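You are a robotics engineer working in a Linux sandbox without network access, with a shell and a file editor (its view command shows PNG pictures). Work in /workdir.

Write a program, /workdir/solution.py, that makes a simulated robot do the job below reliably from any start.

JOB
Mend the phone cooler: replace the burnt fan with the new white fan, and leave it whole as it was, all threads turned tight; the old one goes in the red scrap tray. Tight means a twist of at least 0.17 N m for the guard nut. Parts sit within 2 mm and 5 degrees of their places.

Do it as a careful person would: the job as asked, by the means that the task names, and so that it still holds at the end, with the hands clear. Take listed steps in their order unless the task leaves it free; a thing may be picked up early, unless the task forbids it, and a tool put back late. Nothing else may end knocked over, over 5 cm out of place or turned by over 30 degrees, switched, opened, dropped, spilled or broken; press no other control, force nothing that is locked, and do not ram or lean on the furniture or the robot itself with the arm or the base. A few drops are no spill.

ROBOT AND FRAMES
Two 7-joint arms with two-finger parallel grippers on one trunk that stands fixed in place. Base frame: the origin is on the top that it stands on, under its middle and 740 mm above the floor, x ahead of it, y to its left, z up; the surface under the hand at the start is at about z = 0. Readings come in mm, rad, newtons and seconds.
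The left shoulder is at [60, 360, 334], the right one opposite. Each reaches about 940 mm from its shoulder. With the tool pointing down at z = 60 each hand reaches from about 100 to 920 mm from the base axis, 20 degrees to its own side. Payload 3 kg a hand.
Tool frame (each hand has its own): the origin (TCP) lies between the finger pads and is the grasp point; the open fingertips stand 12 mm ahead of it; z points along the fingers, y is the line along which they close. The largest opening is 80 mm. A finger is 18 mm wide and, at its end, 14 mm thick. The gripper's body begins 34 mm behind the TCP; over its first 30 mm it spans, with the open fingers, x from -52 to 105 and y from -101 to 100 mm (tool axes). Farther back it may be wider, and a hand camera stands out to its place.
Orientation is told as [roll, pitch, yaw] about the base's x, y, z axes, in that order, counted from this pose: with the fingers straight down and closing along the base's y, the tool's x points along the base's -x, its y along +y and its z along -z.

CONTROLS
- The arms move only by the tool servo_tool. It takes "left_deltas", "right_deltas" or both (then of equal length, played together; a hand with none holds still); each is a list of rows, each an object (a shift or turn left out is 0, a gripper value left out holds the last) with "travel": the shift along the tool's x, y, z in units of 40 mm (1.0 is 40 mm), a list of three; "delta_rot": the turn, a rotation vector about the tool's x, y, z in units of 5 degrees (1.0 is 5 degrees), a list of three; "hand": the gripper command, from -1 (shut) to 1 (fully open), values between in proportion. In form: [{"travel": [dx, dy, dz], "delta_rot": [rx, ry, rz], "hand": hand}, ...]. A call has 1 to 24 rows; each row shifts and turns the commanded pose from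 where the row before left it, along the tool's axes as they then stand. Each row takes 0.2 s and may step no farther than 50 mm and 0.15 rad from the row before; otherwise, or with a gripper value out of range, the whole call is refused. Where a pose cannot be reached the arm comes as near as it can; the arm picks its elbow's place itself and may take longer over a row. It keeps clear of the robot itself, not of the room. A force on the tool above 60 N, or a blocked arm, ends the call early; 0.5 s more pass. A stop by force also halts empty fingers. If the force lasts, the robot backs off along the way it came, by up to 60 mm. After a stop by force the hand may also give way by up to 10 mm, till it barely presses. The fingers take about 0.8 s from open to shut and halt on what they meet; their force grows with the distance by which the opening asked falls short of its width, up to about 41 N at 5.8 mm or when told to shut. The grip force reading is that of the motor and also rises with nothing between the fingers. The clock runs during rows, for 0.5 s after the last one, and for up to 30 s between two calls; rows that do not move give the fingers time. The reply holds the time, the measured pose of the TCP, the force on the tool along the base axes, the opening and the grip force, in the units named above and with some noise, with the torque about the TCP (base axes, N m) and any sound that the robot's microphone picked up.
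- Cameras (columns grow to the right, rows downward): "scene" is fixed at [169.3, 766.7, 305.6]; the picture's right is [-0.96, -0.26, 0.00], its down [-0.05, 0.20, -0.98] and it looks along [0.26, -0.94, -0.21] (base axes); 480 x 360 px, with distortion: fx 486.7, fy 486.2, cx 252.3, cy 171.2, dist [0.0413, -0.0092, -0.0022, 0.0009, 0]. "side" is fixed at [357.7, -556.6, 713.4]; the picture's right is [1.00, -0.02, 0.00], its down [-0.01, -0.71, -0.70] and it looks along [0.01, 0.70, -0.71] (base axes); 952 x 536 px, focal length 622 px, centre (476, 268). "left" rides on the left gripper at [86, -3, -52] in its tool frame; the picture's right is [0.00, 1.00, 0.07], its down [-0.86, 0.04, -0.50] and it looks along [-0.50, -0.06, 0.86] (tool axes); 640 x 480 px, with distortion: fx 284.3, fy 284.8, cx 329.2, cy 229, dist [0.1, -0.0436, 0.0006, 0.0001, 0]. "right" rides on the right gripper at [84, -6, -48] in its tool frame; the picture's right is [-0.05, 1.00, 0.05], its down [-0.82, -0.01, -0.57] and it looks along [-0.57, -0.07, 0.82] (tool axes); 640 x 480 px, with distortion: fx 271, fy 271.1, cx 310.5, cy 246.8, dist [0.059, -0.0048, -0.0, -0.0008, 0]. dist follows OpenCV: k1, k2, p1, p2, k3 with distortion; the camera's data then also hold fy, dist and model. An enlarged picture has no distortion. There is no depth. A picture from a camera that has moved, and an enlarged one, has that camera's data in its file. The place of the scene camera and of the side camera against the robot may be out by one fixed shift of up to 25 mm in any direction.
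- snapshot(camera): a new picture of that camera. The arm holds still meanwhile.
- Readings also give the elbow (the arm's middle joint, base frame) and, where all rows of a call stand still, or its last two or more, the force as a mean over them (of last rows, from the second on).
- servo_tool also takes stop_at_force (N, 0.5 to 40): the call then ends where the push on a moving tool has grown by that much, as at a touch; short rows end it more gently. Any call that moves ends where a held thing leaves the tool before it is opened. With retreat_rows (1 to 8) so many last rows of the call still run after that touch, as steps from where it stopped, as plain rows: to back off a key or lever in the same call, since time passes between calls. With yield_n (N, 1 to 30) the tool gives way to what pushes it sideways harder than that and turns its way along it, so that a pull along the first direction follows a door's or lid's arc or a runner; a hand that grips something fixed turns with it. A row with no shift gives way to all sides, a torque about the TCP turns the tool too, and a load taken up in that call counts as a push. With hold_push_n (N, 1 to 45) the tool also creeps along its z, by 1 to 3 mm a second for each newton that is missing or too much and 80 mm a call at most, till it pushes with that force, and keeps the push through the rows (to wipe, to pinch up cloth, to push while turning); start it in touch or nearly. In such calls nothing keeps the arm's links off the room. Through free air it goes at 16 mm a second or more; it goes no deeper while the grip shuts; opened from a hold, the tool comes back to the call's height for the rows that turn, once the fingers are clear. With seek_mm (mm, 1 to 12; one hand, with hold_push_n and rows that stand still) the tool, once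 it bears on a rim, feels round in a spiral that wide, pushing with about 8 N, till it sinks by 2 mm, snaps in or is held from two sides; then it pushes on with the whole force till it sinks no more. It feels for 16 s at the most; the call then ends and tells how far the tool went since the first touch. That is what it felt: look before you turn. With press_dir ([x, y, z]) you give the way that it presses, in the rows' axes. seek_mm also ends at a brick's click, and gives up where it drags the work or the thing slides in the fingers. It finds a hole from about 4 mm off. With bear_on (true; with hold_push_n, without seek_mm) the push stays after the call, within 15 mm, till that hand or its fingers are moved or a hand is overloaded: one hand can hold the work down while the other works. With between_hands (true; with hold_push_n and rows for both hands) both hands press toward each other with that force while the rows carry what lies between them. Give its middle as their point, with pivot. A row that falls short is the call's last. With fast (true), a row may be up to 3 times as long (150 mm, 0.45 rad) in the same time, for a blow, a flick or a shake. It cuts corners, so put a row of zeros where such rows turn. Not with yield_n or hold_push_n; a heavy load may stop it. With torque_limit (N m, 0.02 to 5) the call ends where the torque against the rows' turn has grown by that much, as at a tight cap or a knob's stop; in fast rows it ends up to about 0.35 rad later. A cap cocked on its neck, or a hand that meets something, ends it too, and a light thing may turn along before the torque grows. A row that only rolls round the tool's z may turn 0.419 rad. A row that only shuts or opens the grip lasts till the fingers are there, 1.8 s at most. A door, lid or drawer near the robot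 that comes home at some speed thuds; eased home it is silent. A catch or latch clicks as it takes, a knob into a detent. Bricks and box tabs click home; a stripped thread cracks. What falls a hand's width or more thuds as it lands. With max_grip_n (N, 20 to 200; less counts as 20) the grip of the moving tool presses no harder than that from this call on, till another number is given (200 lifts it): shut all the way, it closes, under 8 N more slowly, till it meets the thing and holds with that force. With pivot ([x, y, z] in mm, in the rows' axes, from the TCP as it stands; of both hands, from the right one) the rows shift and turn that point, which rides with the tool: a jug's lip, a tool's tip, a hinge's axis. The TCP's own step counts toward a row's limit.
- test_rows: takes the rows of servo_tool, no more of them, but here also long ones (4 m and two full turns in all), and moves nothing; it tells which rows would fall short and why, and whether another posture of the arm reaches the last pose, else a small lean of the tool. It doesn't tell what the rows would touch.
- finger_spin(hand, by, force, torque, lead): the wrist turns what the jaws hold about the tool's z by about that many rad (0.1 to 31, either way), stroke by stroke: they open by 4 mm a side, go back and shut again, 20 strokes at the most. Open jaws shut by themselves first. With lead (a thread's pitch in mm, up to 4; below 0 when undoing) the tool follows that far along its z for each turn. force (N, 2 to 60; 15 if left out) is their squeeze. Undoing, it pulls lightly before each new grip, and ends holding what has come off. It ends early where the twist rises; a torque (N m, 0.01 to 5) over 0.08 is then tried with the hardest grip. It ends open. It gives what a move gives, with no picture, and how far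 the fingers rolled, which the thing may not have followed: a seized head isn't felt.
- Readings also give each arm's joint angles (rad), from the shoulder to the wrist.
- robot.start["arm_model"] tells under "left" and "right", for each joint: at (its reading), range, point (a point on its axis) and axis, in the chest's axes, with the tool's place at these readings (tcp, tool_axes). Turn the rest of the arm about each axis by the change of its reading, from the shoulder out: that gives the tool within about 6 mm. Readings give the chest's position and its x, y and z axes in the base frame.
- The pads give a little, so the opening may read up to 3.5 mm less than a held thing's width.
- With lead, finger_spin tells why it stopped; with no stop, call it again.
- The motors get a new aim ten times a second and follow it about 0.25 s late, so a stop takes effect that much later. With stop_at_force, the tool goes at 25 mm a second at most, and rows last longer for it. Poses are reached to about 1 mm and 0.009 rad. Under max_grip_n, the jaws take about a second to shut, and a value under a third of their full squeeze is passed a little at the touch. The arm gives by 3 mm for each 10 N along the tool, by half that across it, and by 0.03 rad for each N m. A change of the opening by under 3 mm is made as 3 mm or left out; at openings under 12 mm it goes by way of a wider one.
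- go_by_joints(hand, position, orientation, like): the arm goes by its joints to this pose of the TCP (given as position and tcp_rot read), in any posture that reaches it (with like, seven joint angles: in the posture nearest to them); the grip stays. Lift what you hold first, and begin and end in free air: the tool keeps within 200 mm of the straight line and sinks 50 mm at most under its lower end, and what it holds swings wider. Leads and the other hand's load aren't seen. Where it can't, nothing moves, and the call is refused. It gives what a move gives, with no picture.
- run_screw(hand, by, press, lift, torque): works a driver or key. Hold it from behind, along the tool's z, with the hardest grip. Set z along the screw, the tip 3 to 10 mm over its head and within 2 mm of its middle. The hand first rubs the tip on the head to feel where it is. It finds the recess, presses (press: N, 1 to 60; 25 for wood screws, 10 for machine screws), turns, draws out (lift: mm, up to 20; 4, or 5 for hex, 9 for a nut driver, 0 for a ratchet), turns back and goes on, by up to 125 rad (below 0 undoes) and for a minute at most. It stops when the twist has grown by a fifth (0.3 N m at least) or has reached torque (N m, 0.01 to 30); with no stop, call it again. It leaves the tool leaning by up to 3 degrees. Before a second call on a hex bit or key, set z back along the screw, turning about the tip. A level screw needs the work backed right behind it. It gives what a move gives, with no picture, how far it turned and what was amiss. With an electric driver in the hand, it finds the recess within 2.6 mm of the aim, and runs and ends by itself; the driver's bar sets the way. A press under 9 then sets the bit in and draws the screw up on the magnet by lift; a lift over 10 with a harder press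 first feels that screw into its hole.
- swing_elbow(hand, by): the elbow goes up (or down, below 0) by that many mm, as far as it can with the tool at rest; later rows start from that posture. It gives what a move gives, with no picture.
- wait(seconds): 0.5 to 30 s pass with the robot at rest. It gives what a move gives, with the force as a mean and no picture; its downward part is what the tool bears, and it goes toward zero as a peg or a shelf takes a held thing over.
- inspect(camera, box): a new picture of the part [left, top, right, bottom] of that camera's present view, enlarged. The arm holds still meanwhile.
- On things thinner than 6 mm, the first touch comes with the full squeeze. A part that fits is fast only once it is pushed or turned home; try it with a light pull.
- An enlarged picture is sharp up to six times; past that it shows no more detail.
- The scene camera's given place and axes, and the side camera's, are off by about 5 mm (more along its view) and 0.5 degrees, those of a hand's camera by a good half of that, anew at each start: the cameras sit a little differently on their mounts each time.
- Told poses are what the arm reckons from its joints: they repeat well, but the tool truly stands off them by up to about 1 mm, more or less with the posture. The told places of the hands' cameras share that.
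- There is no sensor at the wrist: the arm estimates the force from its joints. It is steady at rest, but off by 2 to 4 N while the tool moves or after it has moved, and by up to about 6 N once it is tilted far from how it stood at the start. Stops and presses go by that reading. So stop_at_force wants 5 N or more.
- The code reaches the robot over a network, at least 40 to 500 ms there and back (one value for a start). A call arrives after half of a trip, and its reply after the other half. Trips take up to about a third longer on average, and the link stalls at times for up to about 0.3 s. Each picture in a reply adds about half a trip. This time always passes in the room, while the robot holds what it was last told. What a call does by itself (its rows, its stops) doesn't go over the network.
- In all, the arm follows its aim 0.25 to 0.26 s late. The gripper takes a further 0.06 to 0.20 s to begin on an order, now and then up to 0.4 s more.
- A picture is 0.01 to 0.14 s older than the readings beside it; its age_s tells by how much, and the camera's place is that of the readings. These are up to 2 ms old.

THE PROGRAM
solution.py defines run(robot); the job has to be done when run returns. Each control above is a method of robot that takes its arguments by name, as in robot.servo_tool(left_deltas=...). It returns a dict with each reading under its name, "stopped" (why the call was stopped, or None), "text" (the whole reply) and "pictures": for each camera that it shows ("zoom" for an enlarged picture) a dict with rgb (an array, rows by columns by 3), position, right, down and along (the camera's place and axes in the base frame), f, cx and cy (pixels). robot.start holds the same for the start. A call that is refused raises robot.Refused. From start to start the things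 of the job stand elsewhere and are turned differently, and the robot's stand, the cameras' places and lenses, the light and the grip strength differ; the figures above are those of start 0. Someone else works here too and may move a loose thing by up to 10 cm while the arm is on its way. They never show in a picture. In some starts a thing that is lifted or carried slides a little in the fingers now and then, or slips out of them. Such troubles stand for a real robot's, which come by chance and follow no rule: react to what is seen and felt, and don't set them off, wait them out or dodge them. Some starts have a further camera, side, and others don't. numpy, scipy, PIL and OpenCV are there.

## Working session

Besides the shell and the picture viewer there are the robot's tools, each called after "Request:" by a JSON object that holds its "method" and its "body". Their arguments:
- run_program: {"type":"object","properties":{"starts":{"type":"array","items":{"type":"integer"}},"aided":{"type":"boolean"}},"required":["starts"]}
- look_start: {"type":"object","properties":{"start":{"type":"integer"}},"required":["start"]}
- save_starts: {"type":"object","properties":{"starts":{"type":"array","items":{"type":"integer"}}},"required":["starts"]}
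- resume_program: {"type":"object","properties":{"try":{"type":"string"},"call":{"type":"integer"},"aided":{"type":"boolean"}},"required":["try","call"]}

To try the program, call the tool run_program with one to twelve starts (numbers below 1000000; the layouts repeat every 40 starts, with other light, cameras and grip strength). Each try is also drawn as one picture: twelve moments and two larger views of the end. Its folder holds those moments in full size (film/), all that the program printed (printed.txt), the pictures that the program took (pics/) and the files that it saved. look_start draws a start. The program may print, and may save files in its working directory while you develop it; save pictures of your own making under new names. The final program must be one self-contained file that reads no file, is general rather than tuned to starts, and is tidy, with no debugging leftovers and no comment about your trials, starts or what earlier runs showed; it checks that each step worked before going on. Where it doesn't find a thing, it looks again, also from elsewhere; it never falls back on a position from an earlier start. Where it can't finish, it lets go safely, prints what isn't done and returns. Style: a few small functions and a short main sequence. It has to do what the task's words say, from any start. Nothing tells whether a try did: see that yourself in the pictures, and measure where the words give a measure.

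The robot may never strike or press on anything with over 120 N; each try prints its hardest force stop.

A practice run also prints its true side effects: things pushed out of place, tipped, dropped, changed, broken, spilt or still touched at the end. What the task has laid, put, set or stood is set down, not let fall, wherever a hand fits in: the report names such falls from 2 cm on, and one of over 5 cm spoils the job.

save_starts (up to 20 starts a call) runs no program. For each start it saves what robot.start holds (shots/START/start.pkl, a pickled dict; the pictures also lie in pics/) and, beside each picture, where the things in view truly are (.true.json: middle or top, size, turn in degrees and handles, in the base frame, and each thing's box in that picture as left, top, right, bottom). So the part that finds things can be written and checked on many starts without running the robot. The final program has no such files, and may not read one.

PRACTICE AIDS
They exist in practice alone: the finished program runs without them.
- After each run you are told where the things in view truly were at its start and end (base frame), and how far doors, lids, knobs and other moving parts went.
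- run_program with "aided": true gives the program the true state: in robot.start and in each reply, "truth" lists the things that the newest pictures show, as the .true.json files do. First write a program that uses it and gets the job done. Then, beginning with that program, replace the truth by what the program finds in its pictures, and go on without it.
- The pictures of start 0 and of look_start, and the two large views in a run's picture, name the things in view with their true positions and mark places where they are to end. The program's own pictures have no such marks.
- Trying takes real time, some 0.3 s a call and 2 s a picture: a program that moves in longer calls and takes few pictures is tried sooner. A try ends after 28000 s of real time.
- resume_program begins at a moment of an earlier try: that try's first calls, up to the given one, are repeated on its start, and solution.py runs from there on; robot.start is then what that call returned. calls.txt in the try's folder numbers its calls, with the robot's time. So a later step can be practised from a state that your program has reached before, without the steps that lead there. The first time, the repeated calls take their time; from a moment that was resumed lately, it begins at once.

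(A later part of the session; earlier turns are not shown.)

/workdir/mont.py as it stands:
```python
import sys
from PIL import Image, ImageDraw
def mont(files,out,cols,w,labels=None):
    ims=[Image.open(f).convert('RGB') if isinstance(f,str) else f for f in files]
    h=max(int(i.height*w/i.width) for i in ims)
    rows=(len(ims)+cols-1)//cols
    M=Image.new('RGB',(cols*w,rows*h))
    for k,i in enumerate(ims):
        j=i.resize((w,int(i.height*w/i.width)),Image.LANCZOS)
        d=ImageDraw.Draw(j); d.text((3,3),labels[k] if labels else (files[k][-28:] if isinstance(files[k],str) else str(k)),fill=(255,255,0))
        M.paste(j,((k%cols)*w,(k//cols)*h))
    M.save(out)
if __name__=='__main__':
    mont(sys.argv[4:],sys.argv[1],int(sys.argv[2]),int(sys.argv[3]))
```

```bash
cd /workdir && cat dev/main.py
```

```text
"""Mend the phone cooler: swap its burnt fan for the white one.

The cooler is a stack on the threaded post of a square foot: heat sink, fan, cover (shroud and
guard, kept together) and nut. A square nest on the green mat keeps the foot from turning. The
left hand does the work and finds each part by fitting its edges to the hand camera's picture.
Lengths are in mm. A pose is x, y, z and then the turns about x, y and z.
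"""
import cv2
import numpy as np
from numpy.linalg import norm
from scipy.spatial.transform import Rotation

UP = np.array([0.0, 0.0, 1.0])
FINGERS_DOWN = Rotation.from_euler('y', np.pi)
FINGERTIP = 12.3                # ahead of the TCP
HOVER = 85                      # height of the empty hand over the mat
LOOKOUTS = [(300, 60, 330), (330, -110, 300), (330, 230, 300)]
FLOOR_PLAN = np.mgrid[60:560:2, -440:560:2, 0:1][..., 0].transpose(1, 2, 0).astype(float)
ALL, NEAR = (0, 180), (0, 70)      # arcs, in degrees from the camera's side
GOOD_FIT = 0.24


class Trouble(Exception):
    """A step did not work."""


def require(condition, complaint):
    if not condition:
        raise Trouble(complaint)


def rotation(poses):
    return Rotation.from_euler('XYZ', poses[..., 3:])


def tilt(pose):
    return np.degrees(norm(pose[3:5]))


def at_height(place, z):
    return np.array([place[0], place[1], z])


def circles(*edges):
    """Points and tangents along level arcs, each given as (radius, height, arc)."""
    rows = []
    for radius, z, (first, last) in edges:
        count = int((last - first) / 180 * (8 + 0.6 * radius))
        half = np.radians(first + (last - first) * (np.arange(count) + 0.5) / count)
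        rows += [[radius * np.cos(a), radius * np.sin(a), z, -np.sin(a), np.cos(a), 0]
                 for a in (*half, *-half)]
    return rows


def squares(*edges):
    """Points and tangents along level squares, each given as (half the side, height)."""
    return [[half * c - t * s, half * s + t * c, z, -s, c, 0]
            for half, z in edges for c, s in ((1, 0), (0, 1), (-1, 0), (0, -1))
            for t in np.linspace(6 - half, half - 6, 16)]


class Part:
    """A part at its nominal size. Its pose and its edges count from the middle of its top."""

    def __init__(self, name, edges, width, height, top, depth=0, warm=False, square=False):
        self.name, self.edges, self.width, self.height = name, np.array(edges), width, height
        self.top = top          # over the mat, in the whole cooler
        self.depth = depth      # how far down its side the fingers take it
        self.warm = warm        # red or brown
        self.square = square
        self.pose = None        # where it was last seen

    def scale(self, factor):
        for size in ('edges', 'width', 'height', 'top', 'depth'):
            setattr(self, size, getattr(self, size) * factor)


class View:
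    """One undistorted picture, and the fitting of parts to it."""

    def __init__(self, picture, shift):
        self.eye = np.array(picture['position']) + shift
        self.axes = np.array([picture['right'], picture['down'], picture['along']])
        self.focal, self.centre = picture['f'], np.array([picture['cx'], picture['cy']])
        self.log_rgb = np.log(np.float32(picture['rgb']) + 20)
        self.fields = {}

    def project(self, points):
        seen = (points - self.eye) @ self.axes.T
        return np.float32(seen[..., :2] / seen[..., 2:] * self.focal + self.centre)

    def colours(self, points):
        return cv2.remap(self.log_rgb, self.project(points), None, cv2.INTER_LINEAR)

    def edge_field(self, blur):
        """Edge directions as doubled angles, faint edges weighing nearly as much as bold ones."""
        if blur not in self.fields:
            gy, gx = np.gradient(cv2.GaussianBlur(self.log_rgb, (0, 0), blur), axis=(0, 1))
            strength = np.sqrt((gx * gx + gy * gy).sum(2)) + 1e-9
            window = np.ones((2 * int(2 * blur) + 1,) * 2, np.uint8)
            boldest = cv2.GaussianBlur(cv2.dilate(strength, window), (0, 0), blur) + 0.04 / blur
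            field = np.dstack([(gx * gx - gy * gy).sum(2), 2 * (gx * gy).sum(2)])
            self.fields[blur] = np.float32(field / (strength * boldest)[..., None])
        return self.fields[blur]

    def match(self, part, poses, blur):
        """How well the part's edges lie on the picture's at each pose, from -1 to 1."""
        if not part.square:
            toward = self.eye - poses[:, :3]
            poses = np.c_[poses[:, :5], np.arctan2(toward[:, 1], toward[:, 0])]
        turn = rotation(poses).inv().as_matrix()
        points = part.edges[:, :3] @ turn + poses[:, None, :3]
        pixels = self.project(points)
        tx, ty = (self.project(points + part.edges[:, 3:] @ turn) - pixels).T
        cos, sin = cv2.remap(self.edge_field(blur), pixels, None, cv2.INTER_LINEAR).T
        return ((cos * (ty * ty - tx * tx) - 2 * sin * tx * ty) / (tx * tx + ty * ty)).mean(0)

    def fit(self, part, guess, spread):
        """The best pose within about spread of the guess, and its match, coarse to fine."""
        random = np.random.default_rng(0)
        ray, radius = guess[:3] - self.eye, part.width / 2
        moves = np.vstack([np.diag([1, 1, 1] + [1 / radius] * 3), [*ray / radius, 0, 0, 0]])
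        moves *= np.sign(spread)
        poses = guess + random.uniform(-1, 1, (5000, 6)) ** [1, 1, 1, 5, 5, 1] * spread
        for mm in (0.8, 0.8, 0.8, 0.5, 0.5, 0.3, 0.3, 0.2, 0.2, 0.12, 0.12, 0.07, 0.04, 0.02):
            scores = self.match(part, poses, max(1.0, mm * self.focal / norm(ray)))
            best = poses[np.argsort(-scores)[:int(5 + 60 * mm)]]
            jolts = 0.6 * mm * random.normal(size=(600, len(moves))) @ moves
            poses = np.vstack([best, random.choice(best, 600) + jolts])
        return best[0], scores.max()

    def warm_share(self, places, radius):
        """The share of red or brown on a level ring round each place."""
        colours = self.colours(places[:, None] + np.array(circles((radius, 0, ALL)))[:, :3])
        return (colours[..., 0] - colours[..., 2] > 0.2).mean(1)


class Arm:
    """One arm. Its yaw is kept within -270 to 90 degrees, where the wrist can follow."""

    def __init__(self, robot, side):
        self.robot, self.side, self.reply = robot, side, robot.start
        self.aim = self.pose
        self.yaw = 0.0
        self.load = None

    @property
    def pose(self):
        angles = Rotation.from_euler('xyz', self.reply[self.side + '_tcp_rot']).as_euler('XYZ')
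        angles[2] -= 2 * np.pi * (angles[2] > np.pi / 2)
        return np.r_[self.reply[self.side + '_position'], angles]

    @property
    def place(self):
        return self.pose[:3]

    def send(self, rows, aim, **limits):
        """Play rows that lead to the aim, keep track of it, and tell whether they were stopped."""
        self.reply = self.robot.servo_tool(**{self.side + '_deltas': rows}, **limits)
        stopped = bool(self.reply['stopped'])
        way = aim - self.aim
        if stopped and way.any():
            aim = self.aim + way * ((self.pose - self.aim) @ way) / (way @ way)
        error = self.pose - aim
        astray = abs(error) > [2, 2, 2, 0.02, 0.02, 0.02]
        self.aim = aim + error * np.where(astray, 1, [0.15, 0.15, 0.15, 0, 0, 0])
        return stopped

    def move(self, place, lean=(0, 0), step=40, **limits):
        """Go straight to the place; tell whether something stopped the arm."""
        goal = np.r_[place[:3], lean, self.yaw]
        way = goal - self.aim
        count = int(max(norm(way[:3]) / step, norm(way[3:]) / 0.13)) + 1
        path = np.linspace(self.aim, goal, count + 1)
        tools = rotation(path) * FINGERS_DOWN
        shifts = tools[:-1].inv().apply(way[:3] / count) / 40
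        turns = (tools[:-1].inv() * tools[1:]).as_rotvec(degrees=True) / 5
        rows = [{'travel': s, 'delta_rot': t} for s, t in zip(shifts.tolist(), turns.tolist())]
        return any(self.send(rows[i:i + 24], path[min(i + 24, count)], **limits)
                   for i in range(0, count, 24))

    def go(self, place, step=40):
        require(not self.move(place, step=step), f'the arm was stopped: {self.reply["stopped"]}')

    def travel(self, place):
        """Up, across and down to the place."""
        level = max(self.aim[2], place[2])
        for corner, step in ((at_height(self.aim, level), 8 if self.load else 25),
                             (at_height(place, level), 20 if self.load else 40), (place, 30)):
            if norm(corner - self.aim[:3]) > 1:
                self.go(corner, step)

    def touch(self, place, force=8, step=1.5):
        """Creep to the place; tell whether the hand met something."""
        return self.move(place, step=step, stop_at_force=force)

    def turn(self, yaw, step=0.4, **limits):
        """Roll the hand on the spot; tell whether something stopped it."""
        angle, self.yaw = self.aim[5] - yaw, yaw
        count = int(abs(angle) / step) + 1
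        rows = [{'delta_rot': [0, 0, np.degrees(angle / count) / 5]}] * count
        return self.send(rows, np.r_[self.aim[:5], yaw], **limits)

    def grip(self, opening):
        self.send([{'hand': min(opening, 80) / 40 - 1}], self.aim)
        return self.reply[self.side + '_opening']


class Camera:
    """The camera on an arm's hand."""

    def __init__(self, arm):
        self.arm = arm
        self.shift = np.zeros(3)        # its true place less its told place, in the hand's axes
        self.start_view = View(arm.robot.start['pictures'][arm.side], 0)
        self.start_pose = arm.pose

    def look(self, points=None):
        """A new picture, enlarged round the points if any are given."""
        self.arm.send([{}], self.arm.aim)
        pose, box = self.arm.pose, [0, 0, 640, 480]
        if points is not None:
            as_at_start = rotation(self.start_pose) * rotation(pose).inv()
            pixels = self.start_view.project(
                as_at_start.apply(points - pose[:3]) + self.start_pose[:3])
            box = [*np.clip(pixels.min(0), 0, [600, 440]), *np.clip(pixels.max(0), 40, box[2:])]
        reply = self.arm.robot.inspect(camera=self.arm.side, box=[int(side) for side in box])
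        return View(reply['pictures']['zoom'], rotation(pose).apply(self.shift))


class Bench:
    """The things on the mat, and the ways to find them."""

    def __init__(self, robot):
        self.arm = Arm(robot, 'left')
        self.camera = Camera(self.arm)
        fan = circles((23.5, -0.5, ALL), (23, 0, ALL), (22, -0.5, ALL), (23.5, -8.4, NEAR),
                      (9, -0.7, ALL), (8.3, 0, ALL), (4, 0, ALL), (3.3, -0.7, ALL))
        cover = circles((29, -0.7, ALL), (28.3, 0, ALL), (27.1, 0, ALL), (26.4, -0.7, ALL),
                        (29, -7.3, NEAR), (29, -30.3, NEAR))
        nut = circles((12, -0.7, ALL), (11.3, 0, ALL), (4, 0, ALL), (3.3, -0.7, ALL))
        sink = circles((9.25, 0, ALL), (4, 0, NEAR), (25, -5, NEAR))
        sink += [[x, y, 0, x / 18, y / 18, 0] for x, y, *_ in circles((18, 0, ALL))]
        self.burnt = Part('burnt fan', fan, 47, 9, 26, depth=6.3, warm=True)
        self.white = Part('white fan', fan, 47, 9, 26, depth=6.3)
        self.cover = Part('cover', cover, 58, 31, 37, depth=17)
        self.nut = Part('nut', nut, 24, 12, 49, depth=9.3, warm=True)
        self.sink = Part('heat sink', sink, 50, 17, 17)
        self.foot = Part('foot', squares((29, -31.7), (29, -36.3)), 58, 37, 37, square=True)
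        self.nest = Part('nest', squares((50, 0), (29.8, 0)), 100, 5, 5, square=True)
        self.parts = [self.burnt, self.white, self.cover, self.nut, self.sink, self.foot, self.nest]
        self.mat = 10.0         # its height, rough until it is measured
        self.area = None        # the cells of the floor plan on and beside the mat
        self.room = None        # for each cell, how far the mat is bare round it
        self.tray = None
        self.home = None        # the foot's pose, if the cooler stood outside its nest

    def survey(self, lookout):
        """Look over the whole bench; note the green mat's outline and the red tray's middle."""
        self.arm.travel(at_height(self.arm.aim, max(self.arm.aim[2], self.mat + HOVER)))
        self.arm.turn(0)
        self.arm.travel(np.array(lookout, float))
        view = self.camera.look()
        grey = np.median(view.log_rgb - view.log_rgb[..., 1:2], axis=(0, 1))
        r, g, b = (view.colours(FLOOR_PLAN + self.mat * UP) - grey).transpose(2, 0, 1)
        green = cv2.medianBlur(np.uint8((g - r > 0.25) & (g - b > -0.15)), 5)
        self.room = 2 * cv2.distanceTransform(green, cv2.DIST_L2, 5)
        self.area = FLOOR_PLAN[cv2.distanceTransform(1 - largest_patch(green), cv2.DIST_L2, 5) < 20]
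        r, g, b = (view.colours(FLOOR_PLAN + (self.mat + 20) * UP) - grey).transpose(2, 0, 1)
        self.tray = FLOOR_PLAN[largest_patch(r - g > 0.3) > 0].mean(0)
        return view

    def search(self, part):
        """Look for the part all over the bench, from one lookout after another."""
        for lookout in LOOKOUTS:
            view = self.survey(lookout)
            cells = self.area
            yaw = np.radians(cv2.minAreaRect(np.float32(cells[:, :2]))[2])
            poses = np.vstack([np.c_[cells, 0 * cells] + [0, 0, self.mat + top, 0, 0, yaw]
                               for top in {part.top, part.height}])
            scores = np.concatenate([
                view.match(part, some, 1.2) - abs(view.warm_share(some[:, :3], 7) - part.warm)
                * (part is not self.cover and not part.square)
                for some in np.array_split(poses, 20)])
            for _ in range(4):
                likeliest = poses[scores.argmax()]
                if self.measure(part, likeliest, deep=30) is not None:
                    return likeliest
                scores[norm(poses[:, :2] - likeliest[:2], axis=1) < 20] = -2
        raise Trouble(f'the {part.name} is nowhere to be seen')

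    def measure(self, part, guess, wide=12, deep=12):
        """The part's pose if it is near the guess, else None."""
        guess = np.r_[guess[:3], 0, 0, guess[5] if part.square else 0]
        reach = part.width * (0.7 if part.square else 0.5) + wide
        outline = circles((reach, 4, ALL), (reach, -part.height, ALL))
        view = self.camera.look(guess[:3] + np.array(outline)[:, :3])
        lean = 0 if part.square or part is self.sink else 0.25
        spread = [wide, wide, deep * (part is not self.sink), lean, lean, 0.1 * part.square]
        pose, score = view.fit(part, guess, spread)
        return pose if score > GOOD_FIT else None

    def locate(self, part):
        """Bring the hand over the part and return its pose."""
        for _ in range(5):
            if part.pose is None:
                part.pose = self.search(part)
            self.arm.travel(at_height(part.pose, self.mat + HOVER))
            part.pose = self.measure(part, part.pose)
            if part.pose is not None and norm((part.pose - self.arm.pose)[:2]) < 6:
                return part.pose
        raise Trouble(f'the {part.name} cannot be made out')

    def free_spot(self):
        """A place on the mat with room round it, as near the nest as may be."""
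        def distance(place):
            return norm(FLOOR_PLAN[..., :2] - place[:2], axis=2)

        room = np.minimum(self.room, np.minimum(distance(np.zeros(2)) - 165, 65))
        for part in self.parts:
            if part.pose is not None:
                room = np.minimum(room, distance(part.pose) - 0.6 * part.width)
        return FLOOR_PLAN.reshape(-1, 3)[np.argmax(room - 0.1 * distance(self.nest.pose))]


def largest_patch(mask):
    """The rectangle round the largest patch of a mask, as a mask."""
    mask = cv2.morphologyEx(np.uint8(mask), cv2.MORPH_OPEN, np.ones((3, 3), np.uint8))
    patches = cv2.findContours(mask, cv2.RETR_EXTERNAL, cv2.CHAIN_APPROX_SIMPLE)[0]
    require(patches, 'the mat or the tray is not in sight')
    corners = cv2.boxPoints(cv2.minAreaRect(max(patches, key=cv2.contourArea)))
    return cv2.fillConvexPoly(0 * mask, np.int32(corners.round()), 1)


class Job(Bench):
    """The handling of the parts. Each step checks its result and may be run again."""

    def grasp_point(self, part, pose):
        return pose[:3] + rotation(pose).apply((FINGERTIP - part.depth) * UP)

    def pick(self, part):
        """Take hold of the part; where the fingers are blocked, try across."""
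        for yaw in (0, -np.pi / 2):
            pose = self.locate(part)
            self.arm.turn(yaw)
            self.arm.grip(part.width + 14)
            lean = pose[3:5] * (tilt(pose) > 3)
            point = self.grasp_point(part, pose)
            self.arm.move(point + rotation(pose).apply((part.depth + 8) * UP), lean, step=12)
            if not self.arm.move(point, lean, step=4, stop_at_force=8):
                require(abs(self.arm.grip(0) - part.width + 1) < 3, f'missed the {part.name}')
                self.arm.load = part
                return
        raise Trouble(f'the fingers cannot get round the {part.name}')

    def carry(self, place):
        """Take the held part to above the place, clear of the post."""
        part = self.arm.load
        top = self.mat + self.nut.top + 2 + part.height
        self.arm.travel(at_height(place, top + FINGERTIP - part.depth))

    def peer_at(self, place):
        """Carry the held part past the place, so that the camera sees under it."""
        self.carry(place[:3] + rotation(self.arm.pose).apply([40, 0, 0]))

    def lower(self, goal):
        """Lower the held part till it bears; tell how far its top stays above the goal."""
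        part = self.arm.load
        guess = self.arm.place - (FINGERTIP - part.depth) * UP
        held = self.measure(part, guess, wide=8, deep=8)
        offset = self.arm.place - (guess if held is None else held[:3])
        self.arm.go(at_height(goal + offset, self.arm.aim[2]))
        self.arm.touch(goal + offset - 6 * UP, step=2)
        return (self.arm.place - offset - goal)[2]

    def release(self):
        part, self.arm.load = self.arm.load, None
        part.pose = np.r_[self.arm.place - (FINGERTIP - part.depth) * UP, 0, 0, 0]
        self.arm.grip(part.width + 8)
        self.arm.go(at_height(self.arm.aim, self.mat + HOVER), step=10)

    def set_aside(self):
        """Set the held part down on a free place of the mat."""
        spot = at_height(self.free_spot(), self.mat + self.arm.load.height)
        self.carry(spot)
        self.lower(spot)
        self.release()

    def let_go(self):
        """Empty the hand safely and lift it."""
        if self.arm.load and self.arm.grip(0) > 10:
            self.set_aside()
        self.arm.load = None
        self.arm.grip(self.arm.reply['left_opening'] + 8)
        self.arm.yaw = self.arm.pose[5]
        self.arm.move(at_height(self.arm.aim, max(self.arm.aim[2], self.mat + HOVER)), step=10)
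        self.arm.turn(0)

    def sits(self, part, pose):
        return abs(pose[2] - self.mat - part.top) < 1.5 and tilt(pose) < 3

    def calibrate(self):
        """Get the cooler's size and the camera's true place from four views of the cover."""
        above = at_height(self.locate(self.cover), self.mat + HOVER)
        terms, eyes = [], []
        for aside, yaw in ((45, 0), (-45, 0), (0, -np.pi / 2), (0, -np.pi)):
            self.arm.go(above + [0, aside, 0])
            self.arm.turn(yaw)
            pose = self.measure(self.cover, self.cover.pose, wide=18)
            require(pose is not None, 'lost sight of the cooler')
            hand = rotation(self.arm.pose)
            eye = self.arm.place + hand.apply(self.camera.shift + rotation(self.camera.start_pose).inv().apply(self.camera.start_view.eye - self.camera.start_pose[:3]))
            terms.append(np.c_[np.eye(3), -hand.as_matrix()[:, :2], eye - pose[:3]])
            eyes.append(eye)
        self.arm.turn(0)
        found, misfit = np.linalg.lstsq(np.vstack(terms), np.concatenate(eyes), rcond=None)[:2]
        require(misfit[0] < 3, 'the views of the cooler disagree')
        self.cover.pose[:3] = found[:3]
        self.camera.shift[:2] += found[3:5]
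        for part in self.parts:
            part.scale(found[5])

    def feel_height(self):
        """Touch the nut to correct the heights that the camera gives, and measure the nest."""
        self.nut.pose = self.cover.pose + [0, 0, self.nut.height, 0, 0, 0]
        top = self.locate(self.nut)[:3] + FINGERTIP * UP
        self.arm.grip(0)
        self.arm.touch(top + 9 * UP, step=4)
        require(self.arm.touch(top - 12 * UP, force=7, step=0.8), 'did not feel the nut')
        self.camera.shift[2] += self.arm.place[2] - top[2]
        self.mat = self.locate(self.nest)[2] - self.nest.top

    def find_foot(self):
        """The cover's pose with the yaw of the square foot under it."""
        pose = self.locate(self.cover).copy()
        pose[5] = (self.nest if self.foot.pose is None else self.foot).pose[5]
        outline = circles((0.75 * self.foot.width, -self.cover.height, ALL))
        view = self.camera.look(pose[:3] + np.array(outline)[:, :3])
        self.foot.pose = view.fit(self.foot, pose, [0, 0, 0, 0, 0, np.pi / 4])[0]
        self.nut.pose = pose + [0, 0, self.nut.height, 0, 0, 0]
        return self.foot.pose

    def move_cooler(self, goal):
        """Carry the whole cooler by its nut, low over the mat, to a pose of its foot."""
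        self.pick(self.nut)
        rise = self.nut.pose[2] - self.foot.pose[2]
        level = self.arm.place[2] + 14
        self.arm.load = None
        self.arm.go(at_height(self.arm.aim, level), step=4)
        self.arm.yaw += goal[5] - self.foot.pose[5]
        self.arm.go(at_height(goal, level), step=15)
        self.arm.load = self.nut
        self.lower(goal[:3] + rise * UP)
        self.release()
        self.cover.pose, self.foot.pose = goal.copy(), goal.copy()
        miss = self.find_foot() - goal
        require(norm(miss[:3]) < 3, 'the cooler does not stand where it should')

    def nest_cooler(self):
        seat = self.nest.pose + [0, 0, self.foot.top - self.nest.top, 0, 0, 0]
        miss = self.find_foot() - seat
        if self.home is None and (norm(miss[:2]) > 40 or abs(miss[5]) > np.radians(25)):
            self.home = self.foot.pose - [0, 0, self.mat, 0, 0, 0]
        if norm(miss[:3]) > 2.5 or tilt(miss) > 2.5:
            self.move_cooler(seat)
            self.feel_height()
            self.find_foot()
        self.mat = self.cover.pose[2] - self.cover.top

    def return_cooler(self):
        if self.home is not None:
            self.find_foot()
            self.move_cooler(self.home + [0, 0, self.mat, 0, 0, 0])

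    def nut_gap(self):
        """How far the nut stands above its seat."""
        pose = self.measure(self.nut, self.nut.pose, wide=6, deep=6)
        require(pose is not None, 'lost sight of the nut')
        self.nut.pose = pose
        return pose[2] - self.mat - self.nut.top

    def stroke(self, start, end, **limits):
        """Grip the nut afresh and turn it from one yaw to another; tell whether it resisted."""
        self.arm.grip(self.nut.width + 12)
        self.arm.turn(start)
        height = self.grasp_point(self.nut, self.nut.pose)[2]
        require(not self.arm.touch(at_height(self.nest.pose, height), step=5), 'the nut is blocked')
        require(abs(self.arm.grip(0) - self.nut.width + 1) < 3, 'missed the nut')
        return self.arm.turn(end, **limits)

    def undo_nut(self):
        """Unscrew the nut till a small lift no longer raises the cooler, and set it aside."""
        if self.locate(self.nut)[2] < self.mat + self.cover.top:
            return
        self.nest_cooler()
        self.nut_gap()
        for _ in range(30):
            self.stroke(-np.pi, 0)
            if self.nut_gap() > 5:
                grip = self.arm.aim[:3]
                self.arm.go(grip + 3.2 * UP, step=2)
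                cover = self.measure(self.cover, self.cover.pose, wide=6, deep=6)
                if cover is not None and self.sits(self.cover, cover):
                    self.arm.load = self.nut
                    return self.set_aside()
                self.arm.touch(grip)
        raise Trouble('the nut does not come off')

    def check_bare(self, part):
        """See that the part is now the top of the stack."""
        part.pose = at_height(self.nest.pose, self.mat + part.top)
        require(self.sits(part, self.locate(part)), f'the {part.name} does not sit right')

    def remove_cover(self):
        self.pick(self.cover)
        self.set_aside()
        self.check_bare(self.burnt)

    def scrap_fan(self):
        """Set the burnt fan down in the middle of the tray."""
        self.survey(LOOKOUTS[0])
        self.pick(self.burnt)
        floor = at_height(self.tray, self.mat + 4)
        self.peer_at(floor)
        require(self.camera.look().warm_share(floor[None], 36)[0] > 0.9, 'the tray has moved')
        self.carry(floor)
        require(self.lower(floor + self.burnt.height * UP) < 12, 'something is in the tray')
        self.release()
        require(norm(self.locate(self.burnt)[:2] - floor[:2]) < 35, 'the fan is not in the tray')

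    def mount(self, part, below):
        """Thread the part over the post, down onto the part below it."""
        if below.pose is None:
            self.check_bare(below)
        self.pick(part)
        self.peer_at(below.pose)
        below.pose = self.measure(below, below.pose, wide=8, deep=6)
        require(below.pose is not None, 'the cooler has moved')
        post = below.pose
        if norm((post - self.nest.pose)[:2]) < 3:
            post = (post + self.nest.pose) / 2
        self.carry(post)
        short = self.lower(at_height(post, self.mat + part.top))
        require(part is self.nut or short < self.nut.top - part.top,
                f'the {part.name} does not go over the post')
        self.release()

    def press_home(self, part):
        """Push on the part's rim with both fingertips, and see that it sits."""
        top = self.locate(part)[:3] + FINGERTIP * UP
        self.arm.grip(part.width - 14)
        self.arm.go(top + 5 * UP, step=12)
        self.arm.touch(top - 12 * UP, force=22, step=1)
        require(self.sits(part, self.locate(part)), f'the {part.name} does not sit right')

    def fit_fan(self):
        self.mount(self.white, self.sink)
        self.press_home(self.white)

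    def fit_cover(self):
        self.mount(self.cover, self.white)
        self.press_home(self.cover)

    def fit_nut(self):
        self.mount(self.nut, self.cover)
        lie = self.locate(self.nut) - self.locate(self.cover)
        require(norm(lie[:2]) < 1.5 and tilt(lie) < 4, 'the nut is not square on the post')

    def tighten_nut(self):
        """Screw the nut down till it is on its seat and has resisted three fresh grips in a row."""
        self.locate(self.nut)
        resisted = 0
        for _ in range(30):
            if resisted:
                stopped = self.stroke(0, -1.1, step=0.05, torque_limit=0.3)
            else:
                stopped = self.stroke(0, -np.pi, step=0.2, torque_limit=0.22)
            resisted = resisted + 1 if stopped else 0
            self.arm.grip(self.nut.width + 12)
            self.arm.turn(0)
            gap = self.nut_gap()
            if resisted == 3:
                return require(gap < 1, 'the nut jams above its seat')
        raise Trouble('the nut does not get tight')


def attempt(job, step):
    """Try a step up to three times; tell whether it worked."""
    for _ in range(3):
        try:
            step()
            return True
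        except (Trouble, job.arm.robot.Refused) as trouble:
            print(f'Trouble: {trouble}')
            job.let_go()
    return False


def run(robot):
    job, idle_arm = Job(robot), Arm(robot, 'right')
    for arm in (idle_arm, job.arm):
        arm.travel(np.array([380, arm.place[1], 380]))
    idle_arm.travel(np.array([380, -520, 380]))
    steps = [('find the cooler', job.calibrate),
             ('find the nest', job.feel_height),
             ('stand it in its nest', job.nest_cooler),
             ('take off the nut', job.undo_nut),
             ('take off the cover', job.remove_cover),
             ('scrap the burnt fan', job.scrap_fan),
             ('fit the white fan', job.fit_fan),
             ('refit the cover', job.fit_cover),
             ('put the nut on', job.fit_nut),
             ('tighten the nut', job.tighten_nut),
             ('put the cooler back', job.return_cooler)]
    while steps and attempt(job, steps[0][1]):
        steps.pop(0)
    job.let_go()
    job.arm.move(job.arm.place + 120 * UP)
    print('Not done: ' + ', '.join(name for name, _ in steps) if steps else 'The cooler is mended.')
```

```bash
cd /workdir && cat dev/wrap.py && cat dev/ed.py && cat lg && cat dev/sh.py && ls runs | tail -30
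```

```text
# ---- practice logging only ----
import pickle, time
_LOG=[]; _S={'T':{}, 'arm':None}; _out=open('log.txt','w')
np.set_printoptions(precision=1,suppress=True,linewidth=200)
def _say(*a): print(*a,file=_out,flush=True)
def _truth(r):
    t=r.get('truth')
    if t:
        if isinstance(t,dict): t=t.get('things',t)
        _S['T'].update({x['name']:x for x in t if 'centre' in x and 'size' in x})
_NAME={'cover':'fan guard','nut':'guard nut','x':''}
_vi=View.__init__
def _init(self,picture,shift):
    _vi(self,picture,shift); self._pic={k:v for k,v in picture.items() if k!='rgb'}; self._shift=shift; self._n=len(_LOG)
    _LOG.append(dict(pic=self._pic,jpg=cv2.imencode('.png',np.uint8(picture['rgb']))[1],shift=shift,fits=[],T=dict(_S['T']),hand=_S['arm'].pose if _S['arm'] else None))
View.__init__=_init
_vf=View.fit
def _fit(self,part,guess,spread):
    pose,sc=_vf(self,part,guess,spread); t=_S['T'].get(_NAME.get(part.name,part.name))
    err='' if not t else f"err {pose[:3]-[*t['centre'][:2],t['foot_top_z'][1]]} tt{t['tilt']}"
    _say(f"  [{self._n}] {part.name} {pose[:3]} {np.degrees(pose[3:])} sc {sc:.2f} rel {pose[:3]-_S['arm'].place}",err)
    _LOG[self._n]['fits'].append(dict(name=part.name,guess=guess,spread=spread,pose=pose,score=sc,edges=part.edges,width=part.width))
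    return pose,sc
View.fit=_fit
_as=Arm.send
def _send(self,rows,aim,**k):
    s=_as(self,rows,aim,**k); r=self.reply; _truth(r); _S['n']=_S.get('n',0)+1
    if self.side=='left': _S['arm']=self
    extra=[l for l in r['text'].split('\n') if not l.startswith(('left','right','chest','t:','stopped'))]
    if s or extra or ('hand' in rows[0] and rows[0]['hand']==-1) or norm((self.pose-aim)[:3])>1.6:
        _say(f"    t{r['t']} {self.place} yaw {np.degrees(self.pose[5]):.0f} off {(self.pose-aim)[:3]} F{r[self.side+'_ft_force']} Tz {r[self.side+'_ft_torque'][2]} op {r[self.side+'_opening']}",k or '',(r['stopped'] or '')[11:].replace('(left hand): ','').replace('the force on the tool changed by as much as was asked','FORCE').split('; the commanded')[0][:150],extra or '')
    return s
Arm.send=_send
_at=attempt
def attempt(job,step):
    _say('STEP',step.__name__,'t',job.arm.reply['t']); ok=_at(job,step)
    _say('  ->',ok,'mat',round(job.mat,1),'u',round(job.cover.width/58,3),'shift',job.camera.shift,'tray',job.tray,{n.split()[-1]+n[0]:(t['centre'],t['yaw'],t['tilt']) for n,t in _S['T'].items() if n in('cooler foot','heat sink','fan shroud','fan guard')} or '')
    return ok
_rq=Trouble.__init__
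def _tr(self,*a): _say('  TROUBLE',*a); _rq(self,*a)
Trouble.__init__=_tr
_run=run
def run(robot):
    try: _run(robot)
    finally: pickle.dump(_LOG,open('data.pkl','wb'))
def edit(pairs,f='/workdir/dev/main.py'):
    s=open(f).read()
    for a,b in pairs:
        assert s.count(a)==1,(s.count(a),a)
        s=s.replace(a,b)
    open(f,'w').write(s)
    open('/workdir/solution.py','w').write(open('/workdir/dev/main.py').read()+open('/workdir/dev/wrap.py').read())
#!/bin/bash
# lg run from-pattern nlines
sed -n "/$2/,\$p" runs/$1/log.txt | sed 's/{.stop_at_force.: \([0-9]*\)}/F\1/; s/ F\[[^]]*\] Tz [^ ]*//; s/  */ /g; s/\.0,/,/g' | cut -c1-${4:-150} | head -$3
import sys,pickle,cv2,numpy as np
sys.path.insert(0,'dev'); sys.path.insert(0,'.')
from main import *
from mont import mont,Image
def view(d): return View({**d['pic'],'rgb':cv2.imdecode(d['jpg'],1)},d['shift'])
def overlay(d,fits=None):
    v=view(d); im=(255*(cv2.imdecode(d['jpg'],1)/255)**.7).astype(np.uint8)
    for f in fits or d['fits']:
        p=f['pose'].copy()
        if f['name'] not in('nest','foot'): p[5]=np.arctan2(*(v.eye-p[:3])[1::-1])
        for u in v.project(rotation(p).apply(f['edges'][:,:3])+p[:3]): cv2.circle(im,(int(u[0]*16),int(u[1]*16)),22,(255,255,0),-1,cv2.LINE_AA,4)
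    return im
if __name__=='__main__':
    ims=[];lab=[]
    for a in sys.argv[3:]:
        run,idx=a.split(':'); D=pickle.load(open(f'runs/{run}/data.pkl','rb'))
        for i in map(int,idx.split(',')): ims.append(Image.fromarray(overlay(D[i]))); lab.append(f'{run} {i}')
    mont(ims,'v/m.png',int(sys.argv[1]),int(sys.argv[2]),lab)
010_start3
011_start3
012_start3
013_start3
014_start3
015_start3
016_start3
017_start3
018_start3
019_start0
019_start10
019_start9
020_start11
020_start15
020_start17
020_start4
020_start7
020_start8
021_start4
022_start4
023_start4
024_start12
024_start4
024_start9
025_start0
025_start1
025_start13
025_start2
025_start4
025_start6
```

```bash
cd /workdir && ./lg 025_start1 "STEP fit_fan" 45 170; echo ------; ./lg 025_start13 "STEP fit_fan" 30 170
```

```text
STEP fit_fan t 344.2
 t346.1 [281. 249.7 75.3] yaw -0 off [ 1.4 -1.2 -20.5] op 57.0 
 t348.1 [256.3 38.2 95.1] yaw -0 off [ 0.6 -1.3 -0.7] op 57.0 
 [48] heat sink [256.1 39.4 28.6] [0. 0. 0.] sc 0.53 rel [ -0.2 0.9 -66.4] err [-0.9 0.4 -0.4] tt0
 t353.5 [257.8 37.9 329.1] yaw -0 off [ 1.8 -1.2 -0.9] op 57.0 
 t354.7 [301.9 58.9 328.6] yaw -0 off [ 1.9 -1.1 -1.4] op 57.0 
 t355.7 [301.7 58.7 328.7] yaw -0 off [ 1.4 -1.1 -1.1] op 57.0 
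 t359.0 [301.7 58.7 328.7] yaw -0 off [ 1.2 -1. -0.9] op 57.0 
 [50] white fan [ 237.1 -174.2 17.8] [ 0. -0.2 0. ] sc 0.60 rel [ -64.6 -232.9 -310.9] err [-0.9 0.8 -3.2] tt0
 [51] white fan [ 237.1 -175.4 19.9] [ 0.4 -0. 0. ] sc 0.60 rel [ 2.2 -13.2 -74.8] err [-0.9 -0.4 -1.1] tt0
 [52] white fan [ 237.3 -175.6 19.8] [ 0.3 -0.2 0. ] sc 0.59 rel [ 1.1 -0.5 -75.7] err [-0.7 -0.6 -1.2] tt0
 t376.5 [ 235.8 -175.9 25.4] yaw -0 off [-1.2 -0.3 -0.1] op 0.0 
 TROUBLE missed the white fan
 [53] white fan [ 244. -163.9 30.5] [-8.5 5.4 0. ] sc 0.07 rel [ 7.1 11.7 -65.1] err [ 59. -68.9 9.5] tt0
 t386.7 [ 239.1 -176.3 330. ] yaw -0 off [ 2.3 -0.6 0. ] op 8.0 
 [55] white fan [253. 41.2 54.9] [ 1.5 -4. 0. ] sc 0.28 rel [ -46.9 -18.1 -274.8] err [ 68. 136.2 33.9] tt0
 t397.9 [252.3 40. 96.1] yaw -0 off [-1.7 0. 0.3] op 8.0 
 t398.9 [252.1 40. 96.1] yaw -0 off [-1.6 0. 0.2] op 8.0 
 [56] white fan [245.6 39. 42. ] [ 1.2 -4.3 0. ] sc 0.14 rel [ -6.5 -1. -54.1] err [ 60.6 134. 21. ] tt0
 [58] white fan [253.5 42.1 53.5] [-3.2 -1.9 0. ] sc 0.27 rel [ -47.1 -17.7 -276. ] err [ 68.5 137.1 32.5] tt0
 [59] white fan [249.2 39. 36.4] [ -1.1 -16.2 0. ] sc 0.15 rel [ -3.7 -1.4 -58.8] err [ 64.2 134. 15.4] tt0
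 [61] white fan [253.4 41.3 55. ] [ 1.7 -3.3 0. ] sc 0.29 rel [ -47.1 -18.1 -274.1] err [ 68.4 136.3 34. ] tt0
 [62] white fan [245.9 39.1 42.1] [ 0.6 -7.7 0. ] sc 0.16 rel [ -9.1 -1.6 -53.7] err [ 60.9 134.1 21.1] tt0
 [64] white fan [253.2 40.9 54.9] [ 1.4 -3. 0. ] sc 0.28 rel [ -47.8 -18.7 -274.8] err [ 68.2 135.9 33.9] tt0
 t445.0 [252.5 40.7 95.2] yaw 0 off [-1.5 0.7 -0.6] op 8.0 
 [65] white fan [249.7 38.9 35.9] [ -2.2 -17.4 0. ] sc 0.15 rel [ -3. -2. -59.5] err [ 64.7 133.9 14.9] tt0
 TROUBLE the white fan cannot be made out
 [67] white fan [253.4 41.8 53.1] [-2.2 -2.5 0. ] sc 0.28 rel [ -47.6 -17.4 -276.4] err [ 68.4 136.8 32.1] tt0
 [68] white fan [249.7 39. 37.1] [ 0.8 -13.2 0. ] sc 0.13 rel [ -2.8 -1.2 -58.8] err [ 64.7 134. 16.1] tt0
 t471.4 [301.9 59.9 329.8] yaw -0 off [ 1.9 -0.1 -0.2] op 16.0 
 [70] white fan [253.2 41. 55.6] [ 2.1 -3.8 0. ] sc 0.27 rel [ -48.2 -18.6 -274.3] err [ 68.2 136. 34.6] tt0
 t480.2 [252.4 40.2 95.5] yaw 0 off [-1.6 0.2 -0.3] op 16.0 
 [71] white fan [249.3 38.9 36.6] [ 1. -17.1 0. ] sc 0.14 rel [ -3.3 -1.4 -59.1] err [ 64.3 133.9 15.6] tt0
 [73] white fan [253.2 41.3 55. ] [ 1.6 -4.3 0. ] sc 0.28 rel [ -48. -18.3 -274.6] err [ 68.2 136.3 34. ] tt0
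 t496.4 [252.2 40.8 96.4] yaw 0 off [-1.8 0.8 0.6] op 16.0 
 t497.3 [252.3 40.9 96.4] yaw 0 off [-1.4 0.8 0.5] op 16.0 
 [74] white fan [245.6 39. 42.3] [ 1. -7.5 0. ] sc 0.15 rel [ -6.7 -1.9 -54.1] err [ 60.6 134. 21.3] tt0
 [76] white fan [253.8 41.9 54.3] [-2.9 -2. 0. ] sc 0.28 rel [ -47.4 -17.9 -275.4] err [ 68.8 136.9 33.3] tt0
 [77] white fan [249.4 39.1 37.1] [ -0. -13.1 0. ] sc 0.14 rel [ -3.1 -1.1 -58.6] err [ 64.4 134.1 16.1] tt0
 t519.2 [301.7 59.5 329.6] yaw -0 off [ 1.7 -0.5 -0.4] op 16.0 
 [79] white fan [253.1 41.4 54.5] [ 1.8 -3.8 0. ] sc 0.28 rel [ -48.2 -18. -275. ] err [ 68.1 136.4 33.5] tt0
 t528.1 [252.3 40.7 95.5] yaw -0 off [-1.7 0.7 -0.3] op 16.0 
 [80] white fan [249.4 39.2 37. ] [ 0.1 -12.3 0. ] sc 0.13 rel [ -2.9 -1.3 -58.5] err [ 64.4 134.2 16. ] tt0
 TROUBLE the white fan cannot be made out
 -> False mat 10.8 u 1.045 shift [-1.2 0.2 2.6] tray [273.9 252.4 0. ] {'sinkh': ([257, 39, 25.0], -94, 0), 'shroudf': ([299, 148, 23.0], -94, 0), 'guardf': ([299, 148, 3
------
STEP fit_fan t 325.7
 t328.6 [276.4 -29.1 87.7] yaw 0 off [-1.1 0. -0.4] op 56.0 ['head pan, tilt: [-0.239, 1.014]']
 t329.5 [276.5 -29.3 88.4] yaw 0 off [-0.8 -0.2 0.4] op 56.0 ['head pan, tilt: [-0.239, 1.014]']
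 [46] heat sink [277.2 -29.6 20.2] [0. 0. 0.] sc 0.32 rel [ 0.7 -0.3 -68.2] err [0.2 0.4 0.2] tt0
 t331.2 [276.5 -29.3 88.4] yaw 0 off [-0.7 -0.1 0.3] op 56.0 ['head pan, tilt: [-0.239, 1.014]']
 t334.0 [276.8 -29.3 330.3] yaw 0 off [-0.3 -0.1 0.3] op 56.0 ['head pan, tilt: [-0.239, 1.014]']
 t335.3 [299.9 60. 330.8] yaw 0 off [-0.1 0. 0.8] op 56.0 ['head pan, tilt: [-0.239, 1.014]']
 t336.3 [300. 59.6 330.7] yaw 0 off [ 0. -0.4 0.6] op 56.0 ['head pan, tilt: [-0.239, 1.014]']
 t339.9 [299.9 59.6 330.7] yaw 0 off [-0.1 -0.3 0.5] op 56.0 ['head pan, tilt: [-0.239, 1.014]']
 [48] white fan [220.2 76.6 16.4] [-1.8 -2.6 0. ] sc 0.43 rel [ -79.7 17. -314.3] err [-54.8 318.6 4.4] tt0
 t342.0 [220. 76.4 330.1] yaw 0 off [ 0. 0.4 -0.2] op 56.0 ['head pan, tilt: [-0.239, 1.014]']
 t344.7 [219.8 75.8 88.5] yaw 0 off [-0.2 -0.2 0.4] op 56.0 ['head pan, tilt: [-0.239, 1.014]']
 t345.7 [219.7 75.9 88.4] yaw 0 off [-0.3 -0.1 0.2] op 56.0 ['head pan, tilt: [-0.239, 1.014]']
 [49] white fan [231.5 75.9 21.7] [ 0. -4.3 0. ] sc 0.25 rel [ 11.8 -0. -66.7] err [-43.5 317.9 9.7] tt0
 t347.5 [231.4 75.8 88.2] yaw 0 off [-0.1 -0.1 -0. ] op 56.0 ['head pan, tilt: [-0.239, 1.014]']
 t348.4 [231.3 75.8 88.2] yaw 0 off [-0.2 -0.1 -0. ] op 56.0 ['head pan, tilt: [-0.239, 1.014]']
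 [50] white fan [229.4 75.9 20.7] [0.8 7.9 0. ] sc 0.33 rel [ -1.9 0.1 -67.5] err [-45.6 317.9 8.7] tt0
 t350.2 [231.3 75.8 88.2] yaw 0 off [-0.2 -0.1 -0. ] op 56.0 ['head pan, tilt: [-0.239, 1.014]']
 t351.8 [231.3 75.8 88.2] yaw 0 off [-0.2 -0.1 -0. ] op 61.1 ['head pan, tilt: [-0.239, 1.014]']
 t353.5 [231.8 75.2 40.4] yaw 0 off [-0.4 -0.4 -0.4] op 61.1 ['head pan, tilt: [-0.239, 1.014]']
 t355.1 [230.3 75.8 26.6] yaw 0 off [ 0.1 0. -0. ] op 61.1 F8 ['head pan, tilt: [-0.239, 1.014]']
 t356.7 [230.3 75.9 26.7] yaw 0 off [0.1 0.1 0.1] op 57.3 ['head pan, tilt: [-0.239, 1.014]']
 TROUBLE missed the white fan
 t357.9 [230.3 75.9 26.6] yaw 0 off [ 0.1 0.1 -0. ] op 65.3 ['head pan, tilt: [-0.239, 1.014]']
 t360.1 [230.4 75.8 87.9] yaw 0 off [ 0.2 -0. -0.2] op 65.3 ['head pan, tilt: [-0.239, 1.014]']
 t361.1 [230.4 75.6 88. ] yaw 0 off [ 0.1 -0.2 -0.1] op 65.3 ['head pan, tilt: [-0.239, 1.014]']
 t362.0 [230.3 75.6 88. ] yaw 0 off [ 0. -0.2 -0.1] op 65.3 ['head pan, tilt: [-0.239, 1.014]']
 [51] white fan [228.2 79.7 20.8] [-1.1 0.8 0. ] sc 0.28 rel [ -2.1 4.1 -67.2] err [-46.8 321.7 8.8] tt0
 t363.8 [230.4 75.6 88. ] yaw 0 off [ 0.1 -0.2 -0.1] op 65.3 ['head pan, tilt: [-0.239, 1.014]']
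 t365.3 [230.4 75.6 88. ] yaw 0 off [ 0.1 -0.1 -0. ] op 61.1 ['head pan, tilt: [-0.239, 1.014]']
```

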